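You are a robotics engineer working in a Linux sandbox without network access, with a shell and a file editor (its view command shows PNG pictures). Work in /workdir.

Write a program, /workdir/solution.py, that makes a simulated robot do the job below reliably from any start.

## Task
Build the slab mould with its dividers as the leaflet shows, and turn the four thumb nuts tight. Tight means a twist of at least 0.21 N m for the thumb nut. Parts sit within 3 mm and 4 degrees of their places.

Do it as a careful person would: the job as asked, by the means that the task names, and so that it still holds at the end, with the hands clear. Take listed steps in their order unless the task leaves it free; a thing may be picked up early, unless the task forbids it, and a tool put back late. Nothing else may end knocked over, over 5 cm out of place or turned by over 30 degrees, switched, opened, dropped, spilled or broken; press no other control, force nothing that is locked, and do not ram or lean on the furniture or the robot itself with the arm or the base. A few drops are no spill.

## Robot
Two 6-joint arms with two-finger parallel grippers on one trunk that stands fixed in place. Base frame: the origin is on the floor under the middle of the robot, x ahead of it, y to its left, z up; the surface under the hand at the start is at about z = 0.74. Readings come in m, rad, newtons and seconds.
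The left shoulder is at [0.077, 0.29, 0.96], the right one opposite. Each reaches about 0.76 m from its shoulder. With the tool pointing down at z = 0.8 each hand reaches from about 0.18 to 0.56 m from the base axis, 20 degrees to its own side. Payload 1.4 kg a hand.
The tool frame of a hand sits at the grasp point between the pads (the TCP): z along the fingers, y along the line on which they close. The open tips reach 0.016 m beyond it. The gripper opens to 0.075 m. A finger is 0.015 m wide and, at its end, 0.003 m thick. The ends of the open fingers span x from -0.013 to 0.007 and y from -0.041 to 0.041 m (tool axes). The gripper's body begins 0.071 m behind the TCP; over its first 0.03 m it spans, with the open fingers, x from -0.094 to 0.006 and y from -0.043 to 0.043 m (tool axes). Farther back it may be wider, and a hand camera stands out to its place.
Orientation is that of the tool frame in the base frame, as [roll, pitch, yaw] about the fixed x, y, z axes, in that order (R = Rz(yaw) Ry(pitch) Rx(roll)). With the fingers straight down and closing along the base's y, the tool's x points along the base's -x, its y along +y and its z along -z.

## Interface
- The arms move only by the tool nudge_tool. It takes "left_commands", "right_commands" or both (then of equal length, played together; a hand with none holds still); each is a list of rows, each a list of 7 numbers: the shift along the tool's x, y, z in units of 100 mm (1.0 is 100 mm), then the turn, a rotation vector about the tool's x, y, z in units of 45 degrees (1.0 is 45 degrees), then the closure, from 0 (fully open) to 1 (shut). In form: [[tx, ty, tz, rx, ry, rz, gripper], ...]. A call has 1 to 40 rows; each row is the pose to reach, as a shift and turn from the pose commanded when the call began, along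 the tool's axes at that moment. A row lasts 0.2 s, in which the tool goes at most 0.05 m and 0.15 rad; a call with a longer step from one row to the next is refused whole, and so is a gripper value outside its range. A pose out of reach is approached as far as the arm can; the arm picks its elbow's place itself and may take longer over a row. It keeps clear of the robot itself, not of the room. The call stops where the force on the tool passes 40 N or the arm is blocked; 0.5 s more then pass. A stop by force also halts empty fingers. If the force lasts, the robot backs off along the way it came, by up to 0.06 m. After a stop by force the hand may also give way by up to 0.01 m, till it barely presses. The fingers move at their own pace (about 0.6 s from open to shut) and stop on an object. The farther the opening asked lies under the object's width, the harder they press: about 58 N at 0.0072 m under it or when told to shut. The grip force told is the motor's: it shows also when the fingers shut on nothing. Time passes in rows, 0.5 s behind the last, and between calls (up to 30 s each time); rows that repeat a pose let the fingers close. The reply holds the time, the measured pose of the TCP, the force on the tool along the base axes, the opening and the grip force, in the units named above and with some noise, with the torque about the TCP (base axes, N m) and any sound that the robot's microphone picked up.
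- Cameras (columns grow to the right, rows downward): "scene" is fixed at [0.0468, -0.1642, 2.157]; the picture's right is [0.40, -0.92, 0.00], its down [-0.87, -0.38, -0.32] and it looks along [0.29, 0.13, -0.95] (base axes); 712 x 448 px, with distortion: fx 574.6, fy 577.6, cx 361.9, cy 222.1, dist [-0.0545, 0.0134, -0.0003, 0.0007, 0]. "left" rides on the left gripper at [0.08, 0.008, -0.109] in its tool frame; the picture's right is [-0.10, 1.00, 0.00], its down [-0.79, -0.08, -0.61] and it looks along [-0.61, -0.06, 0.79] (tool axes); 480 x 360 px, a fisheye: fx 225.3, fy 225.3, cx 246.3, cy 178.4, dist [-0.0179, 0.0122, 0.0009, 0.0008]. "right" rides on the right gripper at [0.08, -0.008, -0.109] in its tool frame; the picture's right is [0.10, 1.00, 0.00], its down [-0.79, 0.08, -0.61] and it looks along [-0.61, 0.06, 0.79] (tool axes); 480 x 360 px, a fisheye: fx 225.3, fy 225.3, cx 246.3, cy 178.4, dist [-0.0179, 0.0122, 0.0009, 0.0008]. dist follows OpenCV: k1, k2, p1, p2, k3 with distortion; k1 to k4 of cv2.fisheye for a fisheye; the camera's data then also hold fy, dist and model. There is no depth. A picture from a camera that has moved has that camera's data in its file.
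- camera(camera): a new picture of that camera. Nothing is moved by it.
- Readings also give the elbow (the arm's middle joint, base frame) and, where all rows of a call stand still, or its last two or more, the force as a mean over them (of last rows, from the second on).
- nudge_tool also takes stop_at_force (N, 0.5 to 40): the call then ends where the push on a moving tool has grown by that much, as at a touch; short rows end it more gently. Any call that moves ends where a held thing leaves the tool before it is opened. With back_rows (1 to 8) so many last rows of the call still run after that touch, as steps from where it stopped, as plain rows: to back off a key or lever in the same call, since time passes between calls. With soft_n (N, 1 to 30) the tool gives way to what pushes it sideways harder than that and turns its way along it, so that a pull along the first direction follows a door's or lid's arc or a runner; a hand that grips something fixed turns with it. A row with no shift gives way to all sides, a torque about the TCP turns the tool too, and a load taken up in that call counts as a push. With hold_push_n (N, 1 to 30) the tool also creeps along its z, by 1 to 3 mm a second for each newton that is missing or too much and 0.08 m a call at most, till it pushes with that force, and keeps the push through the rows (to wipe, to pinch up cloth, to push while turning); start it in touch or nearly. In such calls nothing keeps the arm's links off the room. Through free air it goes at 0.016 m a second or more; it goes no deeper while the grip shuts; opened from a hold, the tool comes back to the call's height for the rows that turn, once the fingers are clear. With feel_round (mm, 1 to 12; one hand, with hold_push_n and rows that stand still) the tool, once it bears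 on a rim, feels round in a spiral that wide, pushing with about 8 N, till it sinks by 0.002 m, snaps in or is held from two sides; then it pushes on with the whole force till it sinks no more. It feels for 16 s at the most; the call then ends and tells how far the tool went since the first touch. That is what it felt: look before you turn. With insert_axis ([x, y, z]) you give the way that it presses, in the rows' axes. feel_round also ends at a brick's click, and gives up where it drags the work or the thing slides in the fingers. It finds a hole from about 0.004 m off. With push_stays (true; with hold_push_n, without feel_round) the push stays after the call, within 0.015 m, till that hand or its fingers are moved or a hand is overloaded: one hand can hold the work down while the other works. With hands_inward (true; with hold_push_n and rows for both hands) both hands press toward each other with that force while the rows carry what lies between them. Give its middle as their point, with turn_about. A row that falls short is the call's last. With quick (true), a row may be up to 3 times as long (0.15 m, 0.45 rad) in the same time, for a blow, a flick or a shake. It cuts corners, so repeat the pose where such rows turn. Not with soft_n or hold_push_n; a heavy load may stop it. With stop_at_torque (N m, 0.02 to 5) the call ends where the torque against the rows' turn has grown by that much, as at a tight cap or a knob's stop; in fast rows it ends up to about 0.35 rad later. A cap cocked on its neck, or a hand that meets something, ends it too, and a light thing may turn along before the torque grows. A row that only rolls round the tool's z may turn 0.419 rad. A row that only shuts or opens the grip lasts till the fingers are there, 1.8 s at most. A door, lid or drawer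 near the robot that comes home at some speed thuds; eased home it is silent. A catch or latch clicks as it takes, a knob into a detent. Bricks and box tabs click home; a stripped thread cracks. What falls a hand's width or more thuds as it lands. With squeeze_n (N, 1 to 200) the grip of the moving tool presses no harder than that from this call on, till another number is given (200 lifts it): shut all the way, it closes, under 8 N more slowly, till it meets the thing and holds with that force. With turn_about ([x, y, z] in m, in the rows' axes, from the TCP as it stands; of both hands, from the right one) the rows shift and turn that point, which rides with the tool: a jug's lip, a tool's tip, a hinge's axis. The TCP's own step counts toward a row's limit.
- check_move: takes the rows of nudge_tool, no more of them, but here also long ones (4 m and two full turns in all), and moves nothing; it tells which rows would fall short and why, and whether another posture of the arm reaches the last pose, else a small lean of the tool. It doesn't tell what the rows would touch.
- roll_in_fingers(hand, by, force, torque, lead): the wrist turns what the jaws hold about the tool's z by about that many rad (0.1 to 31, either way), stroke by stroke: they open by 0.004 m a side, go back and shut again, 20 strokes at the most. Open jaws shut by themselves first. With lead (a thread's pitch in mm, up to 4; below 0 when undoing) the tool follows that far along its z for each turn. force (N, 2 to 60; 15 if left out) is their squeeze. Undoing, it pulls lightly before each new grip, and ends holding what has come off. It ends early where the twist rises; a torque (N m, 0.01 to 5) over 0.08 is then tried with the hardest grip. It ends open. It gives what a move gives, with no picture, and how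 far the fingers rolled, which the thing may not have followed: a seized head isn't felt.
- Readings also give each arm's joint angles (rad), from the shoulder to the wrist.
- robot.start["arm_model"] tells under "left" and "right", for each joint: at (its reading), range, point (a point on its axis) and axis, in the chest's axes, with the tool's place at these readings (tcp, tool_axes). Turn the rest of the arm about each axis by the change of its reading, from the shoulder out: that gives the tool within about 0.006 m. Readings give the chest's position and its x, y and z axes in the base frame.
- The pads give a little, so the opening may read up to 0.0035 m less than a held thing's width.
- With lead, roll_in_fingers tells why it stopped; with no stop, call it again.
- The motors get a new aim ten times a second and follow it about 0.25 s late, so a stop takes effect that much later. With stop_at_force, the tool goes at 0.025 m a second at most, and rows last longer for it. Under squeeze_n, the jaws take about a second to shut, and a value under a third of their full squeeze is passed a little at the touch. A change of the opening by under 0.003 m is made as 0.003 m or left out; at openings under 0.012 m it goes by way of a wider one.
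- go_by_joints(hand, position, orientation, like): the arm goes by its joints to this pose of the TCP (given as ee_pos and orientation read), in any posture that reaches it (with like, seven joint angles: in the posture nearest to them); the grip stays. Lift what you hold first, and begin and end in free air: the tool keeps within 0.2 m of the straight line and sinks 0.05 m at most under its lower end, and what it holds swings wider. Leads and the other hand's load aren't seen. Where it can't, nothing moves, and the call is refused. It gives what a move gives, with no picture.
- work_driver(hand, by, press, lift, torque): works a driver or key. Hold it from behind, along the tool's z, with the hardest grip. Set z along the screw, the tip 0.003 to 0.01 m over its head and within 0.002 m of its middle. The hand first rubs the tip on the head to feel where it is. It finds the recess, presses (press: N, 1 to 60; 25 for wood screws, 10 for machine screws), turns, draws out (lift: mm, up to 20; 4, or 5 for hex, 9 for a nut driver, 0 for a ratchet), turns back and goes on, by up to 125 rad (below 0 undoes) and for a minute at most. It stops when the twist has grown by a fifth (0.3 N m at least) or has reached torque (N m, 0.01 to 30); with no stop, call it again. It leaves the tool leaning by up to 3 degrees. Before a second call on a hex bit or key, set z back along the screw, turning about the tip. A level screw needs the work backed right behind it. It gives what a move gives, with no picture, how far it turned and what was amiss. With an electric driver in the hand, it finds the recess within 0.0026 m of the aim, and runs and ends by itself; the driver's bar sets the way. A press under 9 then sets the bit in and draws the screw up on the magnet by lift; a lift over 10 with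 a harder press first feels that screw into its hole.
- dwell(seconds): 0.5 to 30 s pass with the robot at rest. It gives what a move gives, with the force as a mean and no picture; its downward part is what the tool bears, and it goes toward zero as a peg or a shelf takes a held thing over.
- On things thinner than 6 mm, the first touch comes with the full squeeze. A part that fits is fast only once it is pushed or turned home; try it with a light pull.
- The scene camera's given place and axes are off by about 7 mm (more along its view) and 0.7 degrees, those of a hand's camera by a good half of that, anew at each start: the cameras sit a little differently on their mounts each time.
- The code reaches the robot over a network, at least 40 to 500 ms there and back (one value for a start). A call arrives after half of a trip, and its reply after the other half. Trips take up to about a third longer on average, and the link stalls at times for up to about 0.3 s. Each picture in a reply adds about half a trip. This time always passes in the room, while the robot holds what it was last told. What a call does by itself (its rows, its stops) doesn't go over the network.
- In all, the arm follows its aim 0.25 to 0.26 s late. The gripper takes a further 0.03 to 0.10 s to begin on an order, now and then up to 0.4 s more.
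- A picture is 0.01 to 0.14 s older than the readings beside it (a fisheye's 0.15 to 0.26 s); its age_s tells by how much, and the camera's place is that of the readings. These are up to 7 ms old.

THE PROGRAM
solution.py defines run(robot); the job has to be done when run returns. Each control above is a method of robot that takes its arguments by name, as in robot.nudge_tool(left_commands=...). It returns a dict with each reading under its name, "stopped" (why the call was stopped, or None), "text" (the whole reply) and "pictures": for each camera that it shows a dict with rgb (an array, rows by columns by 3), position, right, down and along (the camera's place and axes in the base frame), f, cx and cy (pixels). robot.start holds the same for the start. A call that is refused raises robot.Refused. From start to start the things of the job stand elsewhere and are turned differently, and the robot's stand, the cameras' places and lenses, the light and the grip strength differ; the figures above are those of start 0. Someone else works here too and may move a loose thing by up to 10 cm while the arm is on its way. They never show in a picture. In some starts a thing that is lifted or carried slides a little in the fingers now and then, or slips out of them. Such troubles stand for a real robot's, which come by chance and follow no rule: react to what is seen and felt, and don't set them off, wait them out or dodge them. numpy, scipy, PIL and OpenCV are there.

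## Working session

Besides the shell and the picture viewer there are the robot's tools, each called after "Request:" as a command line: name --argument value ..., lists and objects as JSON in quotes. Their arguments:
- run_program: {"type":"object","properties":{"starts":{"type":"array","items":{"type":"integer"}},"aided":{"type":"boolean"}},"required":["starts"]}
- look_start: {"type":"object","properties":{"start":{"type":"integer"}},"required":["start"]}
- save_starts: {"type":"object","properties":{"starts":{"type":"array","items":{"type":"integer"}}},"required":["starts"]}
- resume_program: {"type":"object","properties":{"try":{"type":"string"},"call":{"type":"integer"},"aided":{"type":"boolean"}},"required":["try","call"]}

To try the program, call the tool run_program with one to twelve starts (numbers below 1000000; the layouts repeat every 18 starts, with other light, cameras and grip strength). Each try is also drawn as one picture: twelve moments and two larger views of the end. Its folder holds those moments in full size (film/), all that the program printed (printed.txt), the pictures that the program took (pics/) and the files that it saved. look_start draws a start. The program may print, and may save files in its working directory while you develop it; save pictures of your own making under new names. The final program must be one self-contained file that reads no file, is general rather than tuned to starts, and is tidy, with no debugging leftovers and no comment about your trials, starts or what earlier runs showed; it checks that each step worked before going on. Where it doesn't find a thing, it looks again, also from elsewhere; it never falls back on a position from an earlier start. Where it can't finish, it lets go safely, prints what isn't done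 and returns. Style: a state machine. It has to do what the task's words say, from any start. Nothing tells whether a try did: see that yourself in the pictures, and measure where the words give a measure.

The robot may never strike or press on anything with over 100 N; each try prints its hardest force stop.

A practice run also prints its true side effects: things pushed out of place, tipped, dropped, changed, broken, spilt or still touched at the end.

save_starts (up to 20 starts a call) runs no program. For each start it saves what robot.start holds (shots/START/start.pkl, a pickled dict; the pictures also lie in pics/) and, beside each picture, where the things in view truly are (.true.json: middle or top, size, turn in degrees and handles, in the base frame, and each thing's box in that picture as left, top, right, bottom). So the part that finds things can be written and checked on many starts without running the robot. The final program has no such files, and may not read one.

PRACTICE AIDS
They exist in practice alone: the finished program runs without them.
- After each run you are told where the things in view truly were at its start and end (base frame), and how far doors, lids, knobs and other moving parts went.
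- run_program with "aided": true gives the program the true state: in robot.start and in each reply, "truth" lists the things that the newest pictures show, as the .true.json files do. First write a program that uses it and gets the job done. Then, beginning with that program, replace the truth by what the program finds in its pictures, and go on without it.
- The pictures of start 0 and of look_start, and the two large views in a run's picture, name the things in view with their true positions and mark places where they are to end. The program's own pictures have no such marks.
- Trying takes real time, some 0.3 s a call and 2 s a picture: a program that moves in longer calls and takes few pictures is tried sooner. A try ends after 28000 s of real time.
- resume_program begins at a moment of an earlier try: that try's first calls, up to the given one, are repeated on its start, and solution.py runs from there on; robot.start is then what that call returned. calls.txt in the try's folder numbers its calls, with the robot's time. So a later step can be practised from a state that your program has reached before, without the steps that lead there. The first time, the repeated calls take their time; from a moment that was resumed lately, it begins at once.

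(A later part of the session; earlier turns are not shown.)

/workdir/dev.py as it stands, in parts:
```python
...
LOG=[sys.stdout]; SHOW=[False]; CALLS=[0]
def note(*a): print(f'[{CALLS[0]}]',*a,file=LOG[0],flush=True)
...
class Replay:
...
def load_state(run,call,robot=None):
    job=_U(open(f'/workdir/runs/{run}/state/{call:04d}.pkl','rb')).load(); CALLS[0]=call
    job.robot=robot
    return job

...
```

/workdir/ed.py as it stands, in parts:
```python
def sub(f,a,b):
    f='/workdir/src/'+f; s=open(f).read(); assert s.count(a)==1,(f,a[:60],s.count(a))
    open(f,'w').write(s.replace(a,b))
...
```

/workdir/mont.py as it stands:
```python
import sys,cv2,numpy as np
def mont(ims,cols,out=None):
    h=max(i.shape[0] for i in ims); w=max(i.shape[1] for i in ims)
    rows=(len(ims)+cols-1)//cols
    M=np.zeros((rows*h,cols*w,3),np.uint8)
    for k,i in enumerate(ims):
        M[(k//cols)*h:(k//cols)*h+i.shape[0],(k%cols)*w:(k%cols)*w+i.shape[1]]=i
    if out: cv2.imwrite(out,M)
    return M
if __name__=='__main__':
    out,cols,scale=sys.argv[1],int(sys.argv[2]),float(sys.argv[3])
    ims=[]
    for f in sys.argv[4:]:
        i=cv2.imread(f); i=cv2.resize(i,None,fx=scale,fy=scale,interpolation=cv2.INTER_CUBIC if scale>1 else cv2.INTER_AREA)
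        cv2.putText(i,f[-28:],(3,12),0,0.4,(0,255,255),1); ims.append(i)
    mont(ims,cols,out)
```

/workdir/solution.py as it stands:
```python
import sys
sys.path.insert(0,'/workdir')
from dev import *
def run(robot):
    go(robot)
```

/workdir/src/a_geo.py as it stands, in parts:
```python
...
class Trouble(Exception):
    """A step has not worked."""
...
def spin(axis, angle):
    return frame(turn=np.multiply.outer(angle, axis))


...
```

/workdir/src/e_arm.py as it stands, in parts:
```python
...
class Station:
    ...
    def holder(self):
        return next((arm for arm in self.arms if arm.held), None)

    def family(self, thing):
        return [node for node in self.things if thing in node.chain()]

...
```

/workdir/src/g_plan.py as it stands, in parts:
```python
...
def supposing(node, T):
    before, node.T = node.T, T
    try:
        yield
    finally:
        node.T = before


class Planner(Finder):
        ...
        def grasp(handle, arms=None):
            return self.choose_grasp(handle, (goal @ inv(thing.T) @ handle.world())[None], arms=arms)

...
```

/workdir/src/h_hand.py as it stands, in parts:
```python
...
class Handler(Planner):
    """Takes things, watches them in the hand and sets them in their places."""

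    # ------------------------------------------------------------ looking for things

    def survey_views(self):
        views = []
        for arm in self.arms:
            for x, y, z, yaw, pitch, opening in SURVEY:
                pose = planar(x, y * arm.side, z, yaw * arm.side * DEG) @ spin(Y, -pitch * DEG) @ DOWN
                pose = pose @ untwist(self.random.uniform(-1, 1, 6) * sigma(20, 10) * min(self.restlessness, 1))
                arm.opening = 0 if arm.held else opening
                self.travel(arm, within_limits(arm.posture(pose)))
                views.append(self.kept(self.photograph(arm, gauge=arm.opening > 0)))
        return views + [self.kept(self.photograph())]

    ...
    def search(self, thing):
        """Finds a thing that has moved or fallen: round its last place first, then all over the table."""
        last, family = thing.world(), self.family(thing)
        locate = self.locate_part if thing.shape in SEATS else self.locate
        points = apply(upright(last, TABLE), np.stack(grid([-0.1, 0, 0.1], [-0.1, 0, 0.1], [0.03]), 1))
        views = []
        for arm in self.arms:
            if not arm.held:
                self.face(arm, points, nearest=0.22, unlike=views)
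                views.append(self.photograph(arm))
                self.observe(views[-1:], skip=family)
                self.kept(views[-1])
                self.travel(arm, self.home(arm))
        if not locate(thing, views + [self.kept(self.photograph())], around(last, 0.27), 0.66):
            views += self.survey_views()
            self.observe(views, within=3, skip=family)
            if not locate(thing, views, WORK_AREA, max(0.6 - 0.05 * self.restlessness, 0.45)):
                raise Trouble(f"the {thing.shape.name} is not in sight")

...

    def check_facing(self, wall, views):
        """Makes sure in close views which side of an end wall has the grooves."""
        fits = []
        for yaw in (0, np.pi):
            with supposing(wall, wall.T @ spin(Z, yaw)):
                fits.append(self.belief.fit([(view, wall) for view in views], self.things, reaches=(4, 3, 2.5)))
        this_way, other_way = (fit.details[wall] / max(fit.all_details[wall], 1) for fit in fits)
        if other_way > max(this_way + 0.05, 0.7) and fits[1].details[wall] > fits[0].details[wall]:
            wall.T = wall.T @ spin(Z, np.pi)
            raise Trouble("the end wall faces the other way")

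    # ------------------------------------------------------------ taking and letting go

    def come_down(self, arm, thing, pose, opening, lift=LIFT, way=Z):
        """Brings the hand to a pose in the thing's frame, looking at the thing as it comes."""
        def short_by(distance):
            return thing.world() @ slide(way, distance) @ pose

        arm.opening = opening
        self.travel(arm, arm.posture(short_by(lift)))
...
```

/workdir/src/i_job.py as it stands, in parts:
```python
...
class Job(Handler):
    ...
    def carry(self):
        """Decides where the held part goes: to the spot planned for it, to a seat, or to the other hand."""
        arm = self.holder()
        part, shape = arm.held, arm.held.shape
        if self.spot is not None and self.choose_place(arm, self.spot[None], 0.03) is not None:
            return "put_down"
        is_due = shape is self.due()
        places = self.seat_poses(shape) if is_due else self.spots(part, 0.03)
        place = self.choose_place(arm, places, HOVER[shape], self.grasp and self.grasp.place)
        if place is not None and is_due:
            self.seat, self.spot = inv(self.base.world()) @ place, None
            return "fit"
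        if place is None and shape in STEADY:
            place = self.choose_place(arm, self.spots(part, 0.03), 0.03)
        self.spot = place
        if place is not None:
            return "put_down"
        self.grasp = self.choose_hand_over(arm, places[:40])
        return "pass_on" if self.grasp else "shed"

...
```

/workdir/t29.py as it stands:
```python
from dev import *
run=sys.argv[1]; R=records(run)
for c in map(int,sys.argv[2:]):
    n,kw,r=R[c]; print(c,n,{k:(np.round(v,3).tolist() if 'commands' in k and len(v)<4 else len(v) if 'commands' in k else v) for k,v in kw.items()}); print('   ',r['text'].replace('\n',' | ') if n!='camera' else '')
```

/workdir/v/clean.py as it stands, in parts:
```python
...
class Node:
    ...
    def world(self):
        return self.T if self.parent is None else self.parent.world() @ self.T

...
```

View /workdir/v/a.png

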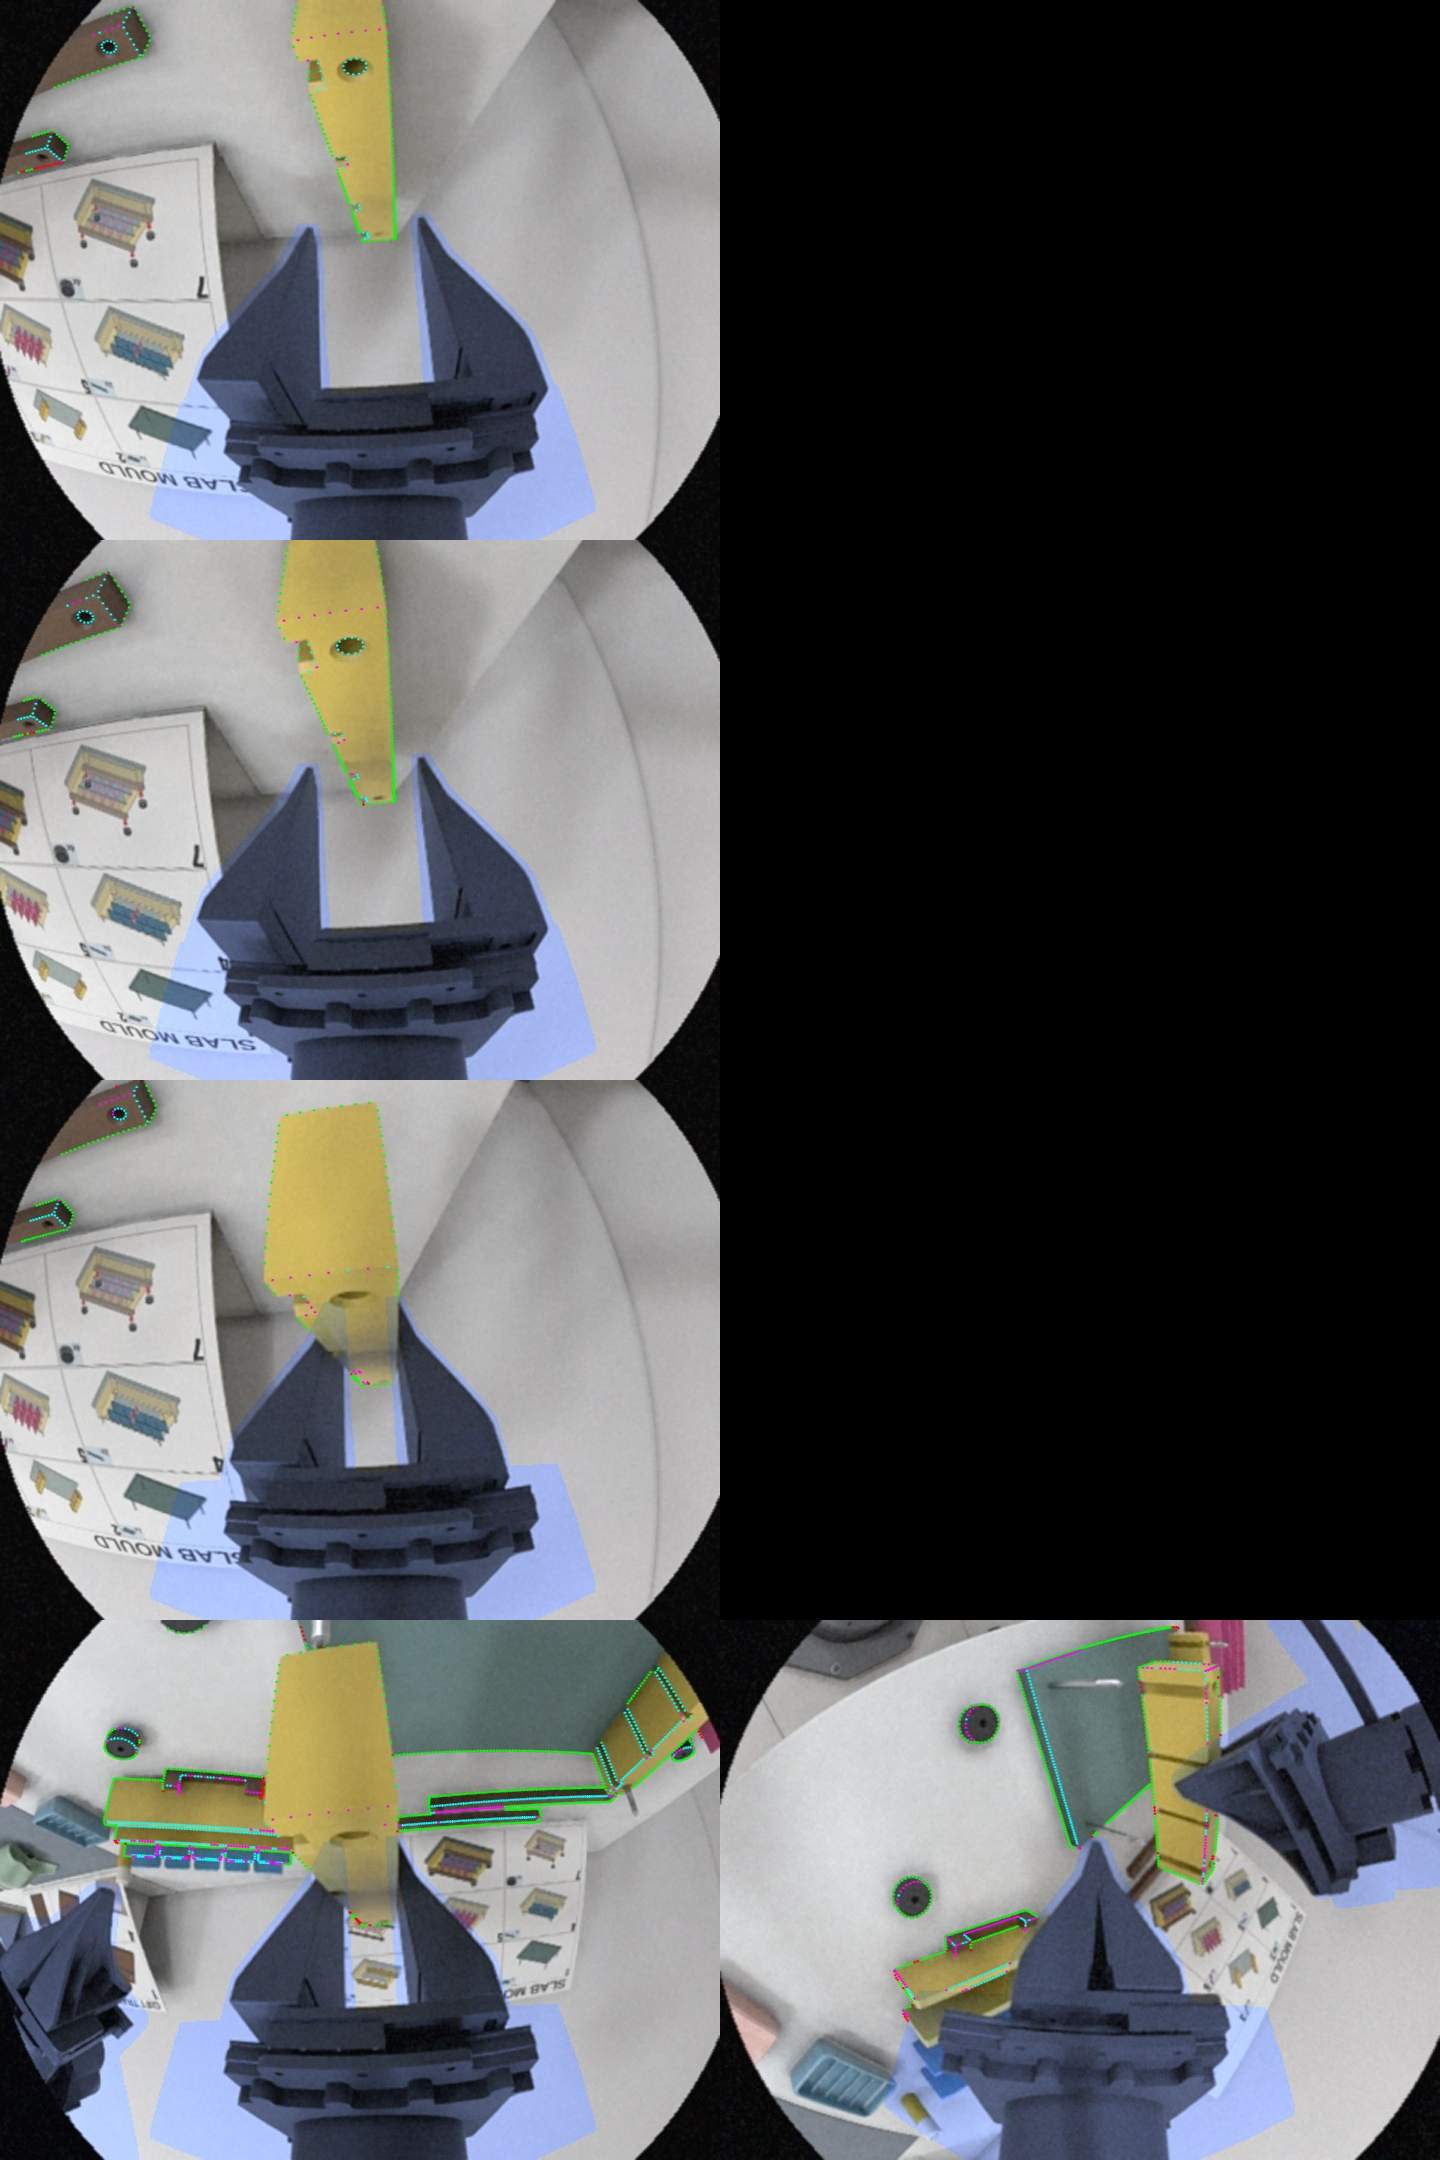

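```bash
cd /workdir; export OMP_NUM_THREADS=1 OPENBLAS_NUM_THREADS=1; cat > t60.py <<'E'
from dev import *
import re,io
out=[]
class Probe(Exception): pass
def probe(self,wall,views):
    fits=[]
    for yaw in (0,np.pi):
        with supposing(wall, wall.T @ spin(Z, yaw)):
            fits.append(self.belief.fit([(view, wall) for view in views], self.things, reaches=(4, 3, 2.5)))
    a,b=fits
    row=(RUN,CALLS[0],self.things.index(wall),'held' if wall.parent else 'table',len(views),a.details[wall],a.all_details[wall],b.details[wall],b.all_details[wall],a.found[wall],a.expected[wall],b.found[wall],b.expected[wall])
    print(*row,flush=True)
    return ORIG(self,wall,views)
ORIG=Handler.check_facing; Handler.check_facing=probe
LOG[0]=io.StringIO()
for RUN in sys.argv[1:]:
    L=open(f'runs/{RUN}/log.txt').read().splitlines()
    rob=Replay(RUN)
    states=[(int(m[1]),m[2]) for m in (re.match(r'\[(\d+)\] == (\w+)',l) for l in L) if m]
    last={c:s for c,s in states}
    for c,s in last.items():
        if s not in ('pick','fit','put_down','pass_on','fetch'): continue
        job=load_state(RUN,c,rob); rob.i=c
        part=job.holder().held if job.holder() else (job.part if s=='fetch' else job.grasp.thing)
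        if part.shape is not END_WALL: continue
        job.reply=rob.rec[c][2] if rob.rec[c][0]!='camera' else job.reply
        try: getattr(job,s)()
        except (Trouble,EOFError) as e: print('   ->',str(e)[:50])
E
R=$(ls runs | grep -E '^(025|026|027|029|032)_'); A=$(echo "$R" | head -10); B=$(echo "$R" | tail -n +11); (python3 t60.py $A > /tmp/f1.txt 2>&1 &  python3 t60.py $B > /tmp/f2.txt 2>&1; wait); cat /tmp/f1.txt /tmp/f2.txt | wc -l; cat /tmp/f1.txt /tmp/f2.txt | awk '/->/{print;next}{printf "%s %s w%s %s %s  d=%d  s=%d  (%d/%d vs %d/%d)\n",$1,$2,$3,$4,$5,$6-$8,(2*$6-$7)-(2*$8-$9),$6,$7,$8,$9}' | awk '/->/{print;next}{split($6,a,"=");split($7,b,"="); if (a[2]<12 || b[2]<12) print}'
```

```text
313
025_start130 113 w12 table 1  d=7  s=14  (114/130 vs 107/130)
025_start130 117 w12 held 1  d=0  s=0  (28/29 vs 28/29)
025_start130 121 w12 held 1  d=0  s=0  (28/29 vs 28/29)
025_start130 127 w12 table 1  d=10  s=20  (155/164 vs 145/164)
   -> the end wall is not where it was
025_start136 108 w12 table 1  d=2  s=12  (120/127 vs 118/135)
025_start136 112 w12 held 1  d=-1  s=0  (30/36 vs 31/38)
025_start136 116 w12 held 1  d=-3  s=-3  (21/23 vs 24/26)
025_start136 123 w12 table 1  d=4  s=16  (127/134 vs 123/142)
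026_start134 143 w11 table 1  d=10  s=8  (144/168 vs 134/156)
026_start134 145 w11 table 1  d=4  s=2  (120/133 vs 116/127)
026_start134 151 w11 held 1  d=0  s=0  (23/23 vs 23/23)
026_start134 155 w11 held 1  d=0  s=0  (16/16 vs 16/16)
026_start134 161 w11 table 1  d=5  s=8  (113/121 vs 108/119)
026_start135 86 w12 table 1  d=-11  s=11  (185/187 vs 196/220)
026_start135 90 w12 held 1  d=2  s=15  (110/124 vs 108/135)
   -> the end wall has slipped out of the left hand
027_start139 84 w12 held 1  d=6  s=26  (58/65 vs 52/79)
027_start139 87 w12 held 1  d=8  s=28  (62/69 vs 54/81)
029_start149 126 w12 held 1  d=10  s=20  (76/131 vs 66/131)
   -> the end wall has slipped out of the left hand
   -> the end wall has slipped out of the right hand
032_start162 56 w12 held 1  d=5  s=18  (72/83 vs 67/91)
032_start162 86 w11 held 1  d=11  s=31  (91/104 vs 80/113)
032_start163 118 w12 held 1  d=11  s=23  (76/83 vs 65/84)
032_start163 120 w12 held 1  d=10  s=22  (76/82 vs 66/84)
032_start163 155 w11 table 1  d=-11  s=-21  (139/165 vs 150/166)
   -> the end wall faces the other way
032_start163 161 w11 table 1  d=4  s=20  (143/154 vs 139/166)
032_start163 163 w11 table 1  d=3  s=12  (110/125 vs 107/131)
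032_start163 167 w11 held 1  d=0  s=0  (25/26 vs 25/26)
032_start163 169 w11 held 1  d=0  s=0  (25/26 vs 25/26)
032_start163 176 w11 table 1  d=5  s=17  (146/148 vs 141/155)
032_start164 95 w12 held 1  d=-2  s=-10  (68/88 vs 70/82)
   -> the end wall faces the other way
032_start164 102 w12 held 2  d=-108  s=-124  (206/283 vs 314/375)
   -> the end wall faces the other way
032_start164 107 w12 held 1  d=0  s=-6  (75/88 vs 75/82)
```

```bash
cd /workdir; cat /tmp/f1.txt /tmp/f2.txt | python3 -c "
import sys,collections,numpy as np
D=collections.defaultdict(list); seq=collections.defaultdict(list)
for l in sys.stdin:
    if '->' in l: continue
    p=l.split(); v=list(map(int,p[5:]))
    s=(2*v[0]-v[1])-(2*v[2]-v[3]); D[p[3],p[4]].append(s); seq[p[0],p[2]].append((p[3][0]+p[4],s))
for k,v in D.items(): print(k,len(v),np.sort(v)[:14],np.median(v))
for k,v in seq.items():
    if min(s for _,s in v)<20: print(k,v)
"; grep -n "def locate" -A48 src/f_find.py | sed -n 1,75p; grep -n "class Node" -A32 src/*.py | cut -d- -f3- | head -40
```

```text
('table', '1') 145 [-21   2   8   8  11  12  12  14  16  17  20  20  26  38] 66.0
('held', '1') 80 [-10  -6  -3   0   0   0   0   0   0   0  15  18  20  22] 44.5
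('held', '2') 81 [-124   35   51   58   88   89  109  114  117  117  119  120  121  124] 149.0
('025_start130', '12') [('t1', 26), ('t1', 14), ('h1', 0), ('h1', 0), ('t1', 20), ('t1', 66), ('t1', 68), ('h1', 58), ('h2', 155), ('h2', 159)]
('025_start136', '12') [('t1', 66), ('t1', 12), ('h1', 0), ('h1', -3), ('t1', 16), ('t1', 84), ('t1', 96), ('h1', 68), ('h2', 143), ('h2', 132)]
('026_start134', '11') [('t1', 8), ('t1', 2), ('h1', 0), ('h1', 0), ('t1', 8), ('t1', 96), ('t1', 73), ('h1', 53), ('h2', 120), ('h2', 114)]
('026_start135', '12') [('t1', 59), ('t1', 11), ('h1', 15), ('h2', 137), ('h2', 131)]
('032_start162', '12') [('t1', 56), ('t1', 40), ('h1', 18), ('h2', 134), ('h2', 117)]
('032_start163', '11') [('t1', -21), ('t1', 20), ('t1', 12), ('h1', 0), ('h1', 0), ('t1', 17), ('t1', 46), ('t1', 66), ('h1', 67), ('h2', 156), ('h2', 178)]
('032_start164', '12') [('t1', 60), ('t1', 42), ('h1', -10), ('h2', -124), ('h1', -6), ('t1', 50), ('t1', 48), ('t1', 51), ('h1', 27), ('h1', 43), ('t1', 57), ('t1', 59), ('t1', 46), ('h1', 37), ('h2', 133), ('h2', 109)]
201:    def locate(self, thing, views, area=WORK_AREA, least=0.45):
202-        """Searches the views for a thing that stands on the table with all that it carries."""
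203-        return self.try_places(thing, views, self.standing_guesses(thing, views, area, 6), least, 0.72)
204-
205:    def locate_part(self, part, views, area, least):
206-        """Searches the views for a part that may lie anyhow."""
207-        shape, known = part.shape, [other for other in self.things if other is not part]
208-        poses = [part.T] + likely_poses([Clues(view, shape, known) for view in views], area, known + self.obstacles, self.random)
209-        guesses = self.standing_guesses(part, views, area, 3)
210-        if shape is NUT:
211-            guesses += [(T, as_seen_from(T, UNKNOWN_PLACE)) for place, _ in guesses[::2] for T in place @ NUT_ON_RIM]
212-        guesses += [(carrier.world() @ place, IN_SEAT) for carrier, place in self.berths(shape)]
213-        guesses += [(pose @ shape.turned(X, roll), UNKNOWN_POSE) for pose in poses for roll in (0, np.pi)]
214-        if shape is END_WALL:
215-            guesses += [(pose @ shape.turned(Y, np.pi), UNKNOWN_POSE) for pose, _ in guesses[-2 * len(poses):]]
216-        if not self.try_places(part, views, guesses, least):
217-            return False
218-        if part.T[2, 2] < 0 and shape in (END_WALL, SIDE_WALL, BAR):
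219-            part.T = part.T @ shape.turned(Y, np.pi)
220-        if shape is NUT and abs(part.T[2, 2]) > 0.85:
221-            part.T = levelled_nut(part.T, known + FURNITURE[:1])
222-        flat = laid_flat(shape, part.T)
223-        part.T = part.T if flat is None else flat
224-        self.belief.loosen(part, self.lying_doubt(part) + sigma(0.1, 0.1), keep=0)
225-        return True
226-
227-    def lying_doubt(self, thing):
228-        """How a thing that rests on something may have shifted."""
229-        return sigma(1.2, 1.2) if laid_flat(thing.shape, thing.T) is None else as_seen_from(thing.T, LYING_DOUBT)
230-
231-    def add(self, shape):
232-        """A new thing, as yet nowhere, with its load if it is a rack."""
233-        thing = Node(frame(), shape=shape)
234-        self.things.append(thing)
235-        for part, y in RACK_LOADS.get(shape, ()):
236-            self.things.append(Node(frame((0, y * MM, 6 * MM)), thing, part))
237-            self.belief.loosen(self.things[-1], IN_RACK, keep=0)
238-        return thing
239-
240-    def find_base(self, views):
241-        """Finds the base, and by it the true places of the cameras."""
242-        places = likely_places([(BASE, frame())], views, WORK_AREA)
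243-        if not places:
244-            raise Trouble("the base is not in sight")
245-        base = self.add(BASE)
246-        base.T = places[0]
247-        self.belief.loosen(base, sigma((30, 30, 0.05), (0.05, 0.05, 5)), keep=0)
248-        used = []
249-        for view in sorted(views, key=lambda view: -view.clear(view.pixels(apply(base.T, BASE.points))).mean()):
250-            yaws = yaw_of(base.T) + np.arange(-8, 9, 2) * DEG
251-            for place in likely_places([(BASE, frame())], [view], around(base.T, 0.24), yaws, count=2):
252-                fit = self.belief.fit([(view, base)], [base], reaches=(16, 12, 8, 5, 3, 2.5), guess={base: place})
253-                note("  base", round(fit.support(base), 2), fit.expected[base], round(fit.surprise, 1))  #dbg
src/c_vision.py:97:class Node:
    """A frame in a tree of frames, with a shape if it can be seen."""

    def __init__(self, T, parent=None, shape=None):
        self.T, self.parent, self.shape = T, parent, shape

    def world(self):
        return self.T if self.parent is None else self.parent.world() @ self.T

    def chain(self):
        return [self] + (self.parent.chain() if self.parent else [])

    def is_loose(self):
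        """Whether it is the base, or a part that is not built into it."""
        return self.shape not in RACK_LOADS and not (self.parent and self.parent.shape is BASE)

    def attach(self, parent):
        T = self.world()
        self.parent, self.T = parent, T if parent is None else inv(parent.world()) @ T

    def sensitivity(self):
        return np.eye(6)

    def correct(self, change, fitted=None):
        self.T = self.T @ untwist(change) if fitted is None else fitted


class View:
    """A picture, the frame of its camera and the pixels that the robot hides."""

    def __init__(self, picture, camera, pieces=()):
        self.picture, self.camera = picture, camera
        hidden = np.zeros(picture.rgb.shape[:2], np.uint8)
```

```bash
cd /workdir; export OMP_NUM_THREADS=1 OPENBLAS_NUM_THREADS=1; python3 t29.py 032_start162 132 | cut -c1-1200; grep -n "__init__" -A6 src/f_find.py src/g_plan.py | grep -v "^--" | head -40; grep -n "def viewpoint" -A48 src/g_plan.py; cat src/d_kin.py | sed -n 1,102p; grep -h "cut short" runs/02[5-9]*/log.txt runs/03*/log.txt
```

```text
132 nudge_tool {'left_commands': 14}
    t: 217.8 | left_ee_pos: [0.2103, 0.1541, 0.9801] | left_orientation: [-2.299, 0.492, 3.068] | left_wrist_force: [-1.0, -0.8, 0.0] | left_ft_torque: [0.03, 0.01, -0.01] | left_gripper_width: 0.0 | left_gripper_force: 44.7 | left_joint angles: [0.145, -0.67, 0.0, 2.505, 0.749, 0.763, 0.091] | left_elbow: [-0.083, 0.3208, 1.167] | left hand out of reach, approached as far as the arm can: row 12 (row 12: the arm would meet the robot's body; short by 0.01 m and 0.052 rad) | right_ee_pos: [0.3432, 0.0102, 0.8795] | right_orientation: [-3.138, 0.19, -1.576] | right_wrist_force: [0.0, -0.5, -1.5] | right_ft_torque: [0.0, 0.02, 0.0] | right_gripper_width: 0.0072 |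 right_gripper_force: 58.5 | right_joint angles: [0.85, 0.609, 0.0, 1.412, 0.976, 1.449, -0.705] | right_elbow: [0.1729, -0.1709, 1.1769] | left joints allow a turn about the tool's z of: [0.0, -2.094] | chest position: [0.0, 0.0002, 0.9599] | chest axes: [[1.0, 0.0, 0.0], [0.0, 1.0, 0.0], [0.0, 0.0, 1.0]]
src/f_find.py:21:    def __init__(self, x0, x1, y0, y1, cell=CELL):
src/f_find.py-22-        self.xs, self.ys = np.arange(x0, x1, cell), np.arange(y0, y1, cell)
src/f_find.py-23-
src/f_find.py-24-    def points(self, height):
src/f_find.py-25-        return np.stack(np.broadcast_arrays(self.xs[:, None], self.ys, TABLE + height), -1)
src/f_find.py-26-
src/f_find.py-27-    def gather(self, views, image_of, heights):
src/f_find.py:76:    def __init__(self, view, shape, known):
src/f_find.py-77-        self.view, self.shape, self.eye = view, shape, view.camera.world()[:3, 3]
src/f_find.py-78-        pixels = np.stack(np.meshgrid(*(np.arange(0, n, 2.0) for n in view.picture.size)), -1)
src/f_find.py-79-        depth, which = first_hit(self.eye, apply(view.camera.world(), view.picture.rays(pixels.reshape(-1, 2))), known)
src/f_find.py-80-        alike = np.array([thing.shape.colour == shape.colour for thing in known] + [False], np.uint8)
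src/f_find.py-81-        explained = cv2.dilate(alike[which].reshape(pixels.shape[:2]), np.ones((3, 3), np.uint8))
src/f_find.py-82-        votes = np.minimum(2 * sample(view.picture.looks(shape.colour), pixels) - 0.8, 1.2 * (1 - explained))
src/f_find.py:146:    def __init__(self, robot):
src/f_find.py:147:        super().__init__(robot)
src/f_find.py-148-        self.base, self.patch, self.first_places = None, None, {}
src/f_find.py-149-
src/f_find.py-150-    def kept(self, view):
src/f_find.py-151-        """The view, made to last when the arm moves on."""
src/f_find.py-152-        view.camera = self.belief.pin(view.camera)
src/f_find.py-153-        return view
src/g_plan.py:90:    def __init__(self, robot):
src/g_plan.py:91:        super().__init__(robot)
src/g_plan.py-92-        self.restlessness, self.left_lying = 0.0, []
src/g_plan.py-93-
src/g_plan.py-94-    def loose(self, shape):
src/g_plan.py-95-        """The parts of a kind that are not on the base, the nearest first."""
src/g_plan.py-96-        parts = [thing for thing in self.things if thing.shape is shape and thing.parent is not self.base]
src/g_plan.py-97-        return sorted(parts, key=lambda thing: thing.world()[0, 3])
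405:    def viewpoint(self, arm, points, busy=(), facing=None, nearest=0.15, unlike=()):
406-        """A posture from which the camera sees the points, clear of the other arm at its busy postures and unlike other views."""
407-        other = self.other(arm)
408-        round_about, steep, far, right, up, roll = self.random.uniform(
409-            (-np.pi, 0.2, nearest, -0.5, 0.1, -np.pi), (np.pi, 1.15, nearest + 0.3, 0.5, 0.55, np.pi), (8000, 6)).T
410-        cameras = (frame(points.mean(0)) @ spin(Z, round_about) @ spin(Y, steep) @ slide(Z, far) @ DOWN
411-                   @ spin(Z, roll) @ spin(Y, right) @ spin(X, -up))
412-        q = np.vstack([arm.aimed(), arm.posture(cameras @ inv(arm.camera.T))])
413-        q = q[(leeway(q) > 0.1) | (np.arange(len(q)) == 0)]
414-        cameras = arm.frames(q)[:, 6] @ arm.camera.T
415-        pixels = arm.lens.project(apply(inv(cameras), points))
416-        across, down = np.moveaxis(pixels - arm.lens.centre, -1, 0)
417-        sight = points - cameras[:, None, :3, 3]
418-        worth = arm.lens.inside(pixels, 22) * (np.abs(across) > 45 + 1.2 * down) / np.maximum(norm(sight), nearest)
419-        if facing is not None:
420-            worth = worth * (0.4 + np.minimum(np.abs(unit(sight) @ facing), 0.6))
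421-        for view in unlike:
422-            worth = worth * (0.3 + ramp(norm(unit(sight) - unit(points - view.camera.world()[:3, 3])), 0, 0.7))
423-        worth = worth * (0.8 + 0.2 * np.exp(-3 * norm(q - arm.aimed())))[:, None] * np.exp(-0.08 * norm(q - arm.aimed()))[:, None]
424-        limbs = [limb for posture in (busy if len(busy) else [other.q]) for limb in other.standing(posture)]
425-        bodies = [thing for thing in self.things if thing is not other.held] + limbs
426-        best = (0, None)
427-        for i in np.argsort(-worth.sum(1))[:500]:
428-            if worth[i].sum() <= best[0]:
429-                break
430-            if gaps(arm.cloud([q[i]]), limbs, 0.1).min() > 0.045 + 0.03 * min(self.restlessness, 1.5):
431-                score = worth[i] @ (first_hit(cameras[i, :3, 3], points, bodies)[0] > 0.96)
432-                if score > best[0] and self.room(arm, q[i], [arm.opening], shy=False) > 0.02:
433-                    best = (score, q[i])
434-        if best[1] is None:
435-            raise Trouble("there is no place to look from")
436-        note("viewpoint", arm.hand, round(best[0] / len(points), 2), best[1].round(2))  #dbg
437-        return best[1]
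# ---------------------------------------------------------------- the arms' geometry

SIDES = {"left": 1, "right": -1}
SHOULDER, UPPER_ARM, FOREARM, WRIST_LINK = 0.02, 0.264, 0.2523, 0.074
WRIST_TO_TCP = np.array([0.044, 0, 0.1664])
LINKS = np.array([[0, 0, 0], [SHOULDER, 0, 0], [0, 0, UPPER_ARM], [0, 0, FOREARM], [0, 0, WRIST_LINK], [0, 0, 0]])
AXES = np.array([Z, Y, Y, Y, -X, Z])
# Swivel, shoulder, elbow (0 when straight), wrist pitch, wrist lean and roll.
JOINT_LOW = np.array([-2.0, -1.5, 0.29, -1.29, -1.53, -2.055])
JOINT_HIGH = np.array([2.0, 2.05, 2.8, 1.772, 1.53, 2.055])
WIDEST = 0.075


def forward(root, q):
    """The frames of the six joints and of the tool, for any number of postures."""
    frames = [root]
    for i in range(6):
        frames.append(frames[-1] @ frame(LINKS[i], q[..., i, None] * AXES[i]))
    return np.stack(frames[1:] + [frames[-1] @ frame(WRIST_TO_TCP)], -3)


def backward(root, T):
    """The posture for each tool pose; beyond reach the elbow angle goes below zero."""
    T = inv(root) @ T
    R = T[..., :3, :3]
    wrist = T[..., :3, 3] - R @ WRIST_TO_TCP
    swivel = np.arctan2(wrist[..., 1], wrist[..., 0])
    c, s = np.cos(swivel)[..., None], np.sin(swivel)[..., None]
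    out, side, up = c * R[..., 0, :] + s * R[..., 1, :], c * R[..., 1, :] - s * R[..., 0, :], R[..., 2, :]
    pitch = np.arctan2(out[..., 2], -up[..., 2])
    u = np.hypot(wrist[..., 0], wrist[..., 1]) - SHOULDER - WRIST_LINK * np.sin(pitch)
    v = wrist[..., 2] + WRIST_LINK * np.cos(pitch)
    cosine = (u * u + v * v - UPPER_ARM ** 2 - FOREARM ** 2) / (2 * UPPER_ARM * FOREARM)
    bend = np.arccos(np.clip(cosine, -1, 1)) - np.sqrt(2 * np.clip(cosine - 1, 0, 2))
    shoulder = np.arctan2(u, v) - np.arctan2(FOREARM * np.sin(bend), UPPER_ARM + FOREARM * np.cos(bend))
    ahead = -np.cos(pitch)[..., None] * out - np.sin(pitch)[..., None] * up
    return np.stack([swivel, shoulder, bend, np.pi - pitch - shoulder - bend,
                     np.arcsin(np.clip(side[..., 2], -1, 1)), np.arctan2(-ahead[..., 1], ahead[..., 0])], -1)


def leeway(q):
    """How far a posture is from the nearest joint limit; a centimetre of spare reach counts as 0.1 rad."""
    spare = np.minimum(q - JOINT_LOW, JOINT_HIGH - q)
    spare[..., 2] = np.minimum(0.645 * (q[..., 2] * np.abs(q[..., 2]) - JOINT_LOW[2] ** 2), JOINT_HIGH[2] - q[..., 2])
    return spare.min(-1)


def within_limits(q):
    """The nearest posture that the joints allow; an arm that is too straight bends without turning the tool."""
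    return np.clip(q + np.maximum(JOINT_LOW - q, 0)[..., 2:3] * [0, -0.5, 1, -0.5, 0, 0], JOINT_LOW, JOINT_HIGH)


def gravity_load(q):
    """Roughly the torque that the arm's own weight puts on each joint."""
    upper, fore, wrist = np.moveaxis(np.sin(np.cumsum(q[..., 1:4], -1)), -1, 0)
    lean = -0.67 * np.sin(q[..., 4]) * np.cos(q[..., 1:4].sum(-1))
    pitch = wrist * (0.94 + 0.67 * np.cos(q[..., 4]))
    return np.stack([0 * upper, 9.6 * upper + 5.4 * fore + pitch, 5.4 * fore + pitch, pitch, lean, 0 * upper], -1)


# A finger from its tip upward: height along the tool, far edge, thickness. Its near edge is straight.
FINGER = np.array([(16, -5.5, 2.2), (11, -9.3, 2.4), (5.8, -13, 3.2), (-2.6, -20.8, 4.7), (-13.5, -30.3, 6.6),
                   (-24, -39.5, 10.7), (-34.4, -48.5, 15), (-44, -57, 19), (-54, -66, 22.8), (-70, -80, 22.8)])
FINGER_FACE = np.array([(x, thick, z) for z, far, thick in FINGER
                        for x in np.linspace(far, min(8.3, 18 - 0.8 * z), 3 + int(-far / 11))]) * MM
# The rest of the arm as boxes: the frame that carries each, and how closely it is filled with points.
HAND = [(6, Shape("slides", boxes=[(-85, 8, -46, 46, -71, -60)]), 0.012),
        (6, Shape("gripper", boxes=[(-94, 8, -46, 46, -101, -71)]), 0.016),
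        (6, Shape("wrist", boxes=[(-80, -8, -36, 36, -200, -101)]), 0.025),
        (6, Shape("camera", boxes=[(64, 106, -26, 26, -138, -97)]), 0.02),
        (6, Shape("stalk", boxes=[(-8, 70, -10, 10, -135, -108)]), 0.03)]
LIMBS = HAND + [(3, Shape("wrist link", boxes=[(-58, 58, -58, 58, -50, 110)]), 0.05),
                (2, Shape("forearm", boxes=[(-75, 35, -40, 40, -40, 250)]), 0.05),
                (1, Shape("upper arm", boxes=[(-40, 40, -45, 45, 0, 264)]), 0.05)]
LIMB_POINTS = [(link, shape.filling(step)) for link, shape, step in LIMBS]


def make_finger(side):
    """The edges of a finger that the hand's own camera sees."""
    shape = Shape("finger", "black")
    outer = np.array([(8.02, 2.18, 10.93), (8.22, 6.46, -13.47), (8.66, 22.8, -54.12)]) * [1, side, 1]
    inner = np.array([(-5.44, 0, 15.63), (-13.03, -0.29, 5.79), (-20.79, 0.03, -2.63), (-48.47, 1.81, -34.41)]) * [1, side, 1]
    for p, q in zip(outer, outer[1:]):
        shape.edge(p, q, X, (-0.8, side, 0.6), 2.0)
    for p, q in zip(inner, inner[1:]):
        shape.edge(p, q, (0.1, -side, 0), (-1, 0, 0.6), 2.0)
    return shape


FINGER_EDGES = {side: make_finger(side) for side in (-1, 1)}


def finger_points(side, narrow, wide, layers=2):
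    """Points through the space that a finger takes up at openings from narrow to wide."""
    return np.linspace(FINGER_FACE * [1, 0, 1] + Y * narrow / 2, FINGER_FACE + Y * wide / 2, layers).reshape(-1, 3) * [1, side, 1]


@functools.cache
def finger_shape(width):
    """Both fingers as boxes, at an opening in mm."""
    return Shape("fingers", boxes=[(far, 8.3, side * width / 2, side * (width / 2 + thick), z, tip)
                                   for (tip, _, _), (z, far, thick) in zip(FINGER, FINGER[1:]) for side in (-1, 1)])
[132] TROUBLE fit a move was cut short: out of reach 
```

```bash
cd /workdir; export OMP_NUM_THREADS=1 OPENBLAS_NUM_THREADS=1; python3 - <<'E'
from ed import *
s=open('src/h_hand.py').read()
a=s.index('    def check_facing'); b=s.index('    # ------------------------------------------------------------ taking and letting go')
s=s[:a]+'''    def check_facing(self, wall, views):
        """Makes sure which side of an end wall has the grooves, by all the close views of it since it was found."""
        evidence = min(self.facing_evidence.get(wall, 0), 60)
        for yaw, sign in ((0, 1), (np.pi, -1)):
            with supposing(wall, wall.T @ spin(Z, yaw)):
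                fit = self.belief.fit([(view, wall) for view in views], self.things, reaches=(4, 3, 2.5))
            evidence += sign * (2 * fit.details[wall] - fit.all_details[wall])
        note("  facing", evidence)  #dbg
        self.facing_evidence[wall] = evidence
        if evidence < -12:
            wall.T, self.facing_evidence[wall] = wall.T @ spin(Z, np.pi), -evidence
            raise Trouble("the end wall faces the other way")

'''+s[b:]
open('src/h_hand.py','w').write(s)
sub('h_hand.py','''    """Takes things, watches them in the hand and sets them in their places."""

''','''    """Takes things, watches them in the hand and sets them in their places."""

    def __init__(self, robot):
        super().__init__(robot)
        self.facing_evidence = {}

''')
sub('h_hand.py','''        last, family = thing.world(), self.family(thing)
''','''        last, family = thing.world(), self.family(thing)
        self.facing_evidence.pop(thing, None)
''')
sub('f_find.py','xxx','xxx') if 0 else None
E
python3 - <<'E'
import re
s=open('/workdir/dev.py').read()
if 'facing_evidence' not in s:
    s=s.replace("    job.robot=robot\n    return job","    job.robot=robot; job.__dict__.setdefault('facing_evidence',{})\n    return job")
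    open('/workdir/dev.py','w').write(s)
E
python3 t60.py 032_start163 | tail -12; cat build.py
```

```text
032_start163 155 11 table 1 139 165 150 166 137 138 137 139
   -> the end wall faces the other way
032_start163 161 11 table 1 143 154 139 166 137 139 137 139
032_start163 163 11 table 1 110 125 107 131 102 112 100 110
032_start163 167 11 held 1 25 26 25 26 25 26 25 26
032_start163 169 11 held 1 25 26 25 26 25 26 25 26
032_start163 176 11 table 1 146 148 141 155 133 133 130 131
032_start163 179 11 table 1 179 191 151 181 142 148 146 149
032_start163 181 11 table 1 179 190 145 188 149 155 139 154
032_start163 185 11 held 1 116 127 86 134 83 92 76 97
032_start163 189 11 held 2 361 420 241 336 172 192 168 204
032_start163 193 11 held 2 362 421 235 345 176 192 163 203
# builds the self-contained solution.py from src/
import glob,re,sys
parts=[]
for f in sorted(glob.glob('/workdir/src/*.py')):
    parts.append('\n'.join(l for l in open(f).read().split('\n') if not l.rstrip().endswith('#dbg')).strip('\n'))
s='\n\n\n'.join(parts)+'\n'
compile(s,'solution.py','exec')
assert 'note(' not in s and 'show(' not in s and 'checkpoint' not in s
open(sys.argv[1] if len(sys.argv)>1 else '/workdir/solution.py','w').write(s)
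print(len(s.split('\n')),'lines')
```

```bash
cd /workdir; export OMP_NUM_THREADS=1 OPENBLAS_NUM_THREADS=1; rm -rf src_bak_0830; cp -r src src_bak_0830; python3 build.py; head -40 solution.py; grep -nE "open\(|pickle|truth|dbg|/workdir|start [0-9]" solution.py; python3 - <<'E'
import ast,re
s=open('/workdir/solution.py').read(); t=ast.parse(s)
names=[n.name for n in ast.walk(t) if isinstance(n,(ast.FunctionDef,ast.ClassDef))]+[x.id for n in t.body if isinstance(n,ast.Assign) for tt in n.targets for x in ast.walk(tt) if isinstance(x,ast.Name)]
print('unused:',[n for n in set(names) if len(re.findall(r'\b'+n+r'\b',s))<2])
import builtins,symtable
g={}; exec(compile(s,'solution.py','exec'),g)
def walk(tb):
    for sym in tb.get_symbols():
        if sym.is_global() and sym.is_referenced() and sym.get_name() not in g and not hasattr(builtins,sym.get_name()): print('undefined',sym.get_name(),tb.get_name())
    for c in tb.get_children(): walk(c)
walk(symtable.symtable(s,'s','exec'))
print(max(map(len,s.split('\n'))))
E
```

```text
2501 lines
"""Builds the slab mould with its dividers as the leaflet shows, and turns its four thumb nuts tight.

Models of the parts are fitted to the edges in the pictures, which tells where the parts are and how far
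the arms truly stand from their readings. A planner chooses grasps and viewpoints from that. The job itself
is the state machine Job at the end of this file.
"""
import collections
import contextlib
import functools
import itertools

import cv2
import numpy as np
from scipy import ndimage
from scipy.optimize import linear_sum_assignment
from scipy.spatial.transform import Rotation

MM = 1e-3
DEG = np.pi / 180
TABLE = 0.74
X, Y, Z = np.eye(3)
DOWN = np.diag([-1.0, 1, -1, 1])


class Trouble(Exception):
    """A step has not worked."""


# ---------------------------------------------------------------- rigid motions (single or stacked)

def norm(v):
    return np.linalg.norm(v, axis=-1)


def unit(v):
    v = np.asarray(v, float)
    return v / np.maximum(norm(v)[..., None], 1e-12)


def ramp(value, low, high):
unused: []
undefined x top
undefined y top
undefined shape top
undefined seats top
undefined z top
undefined yaw top
undefined far top
undefined thick top
undefined link top
undefined step top
undefined side top
undefined box top
undefined height top
141
```

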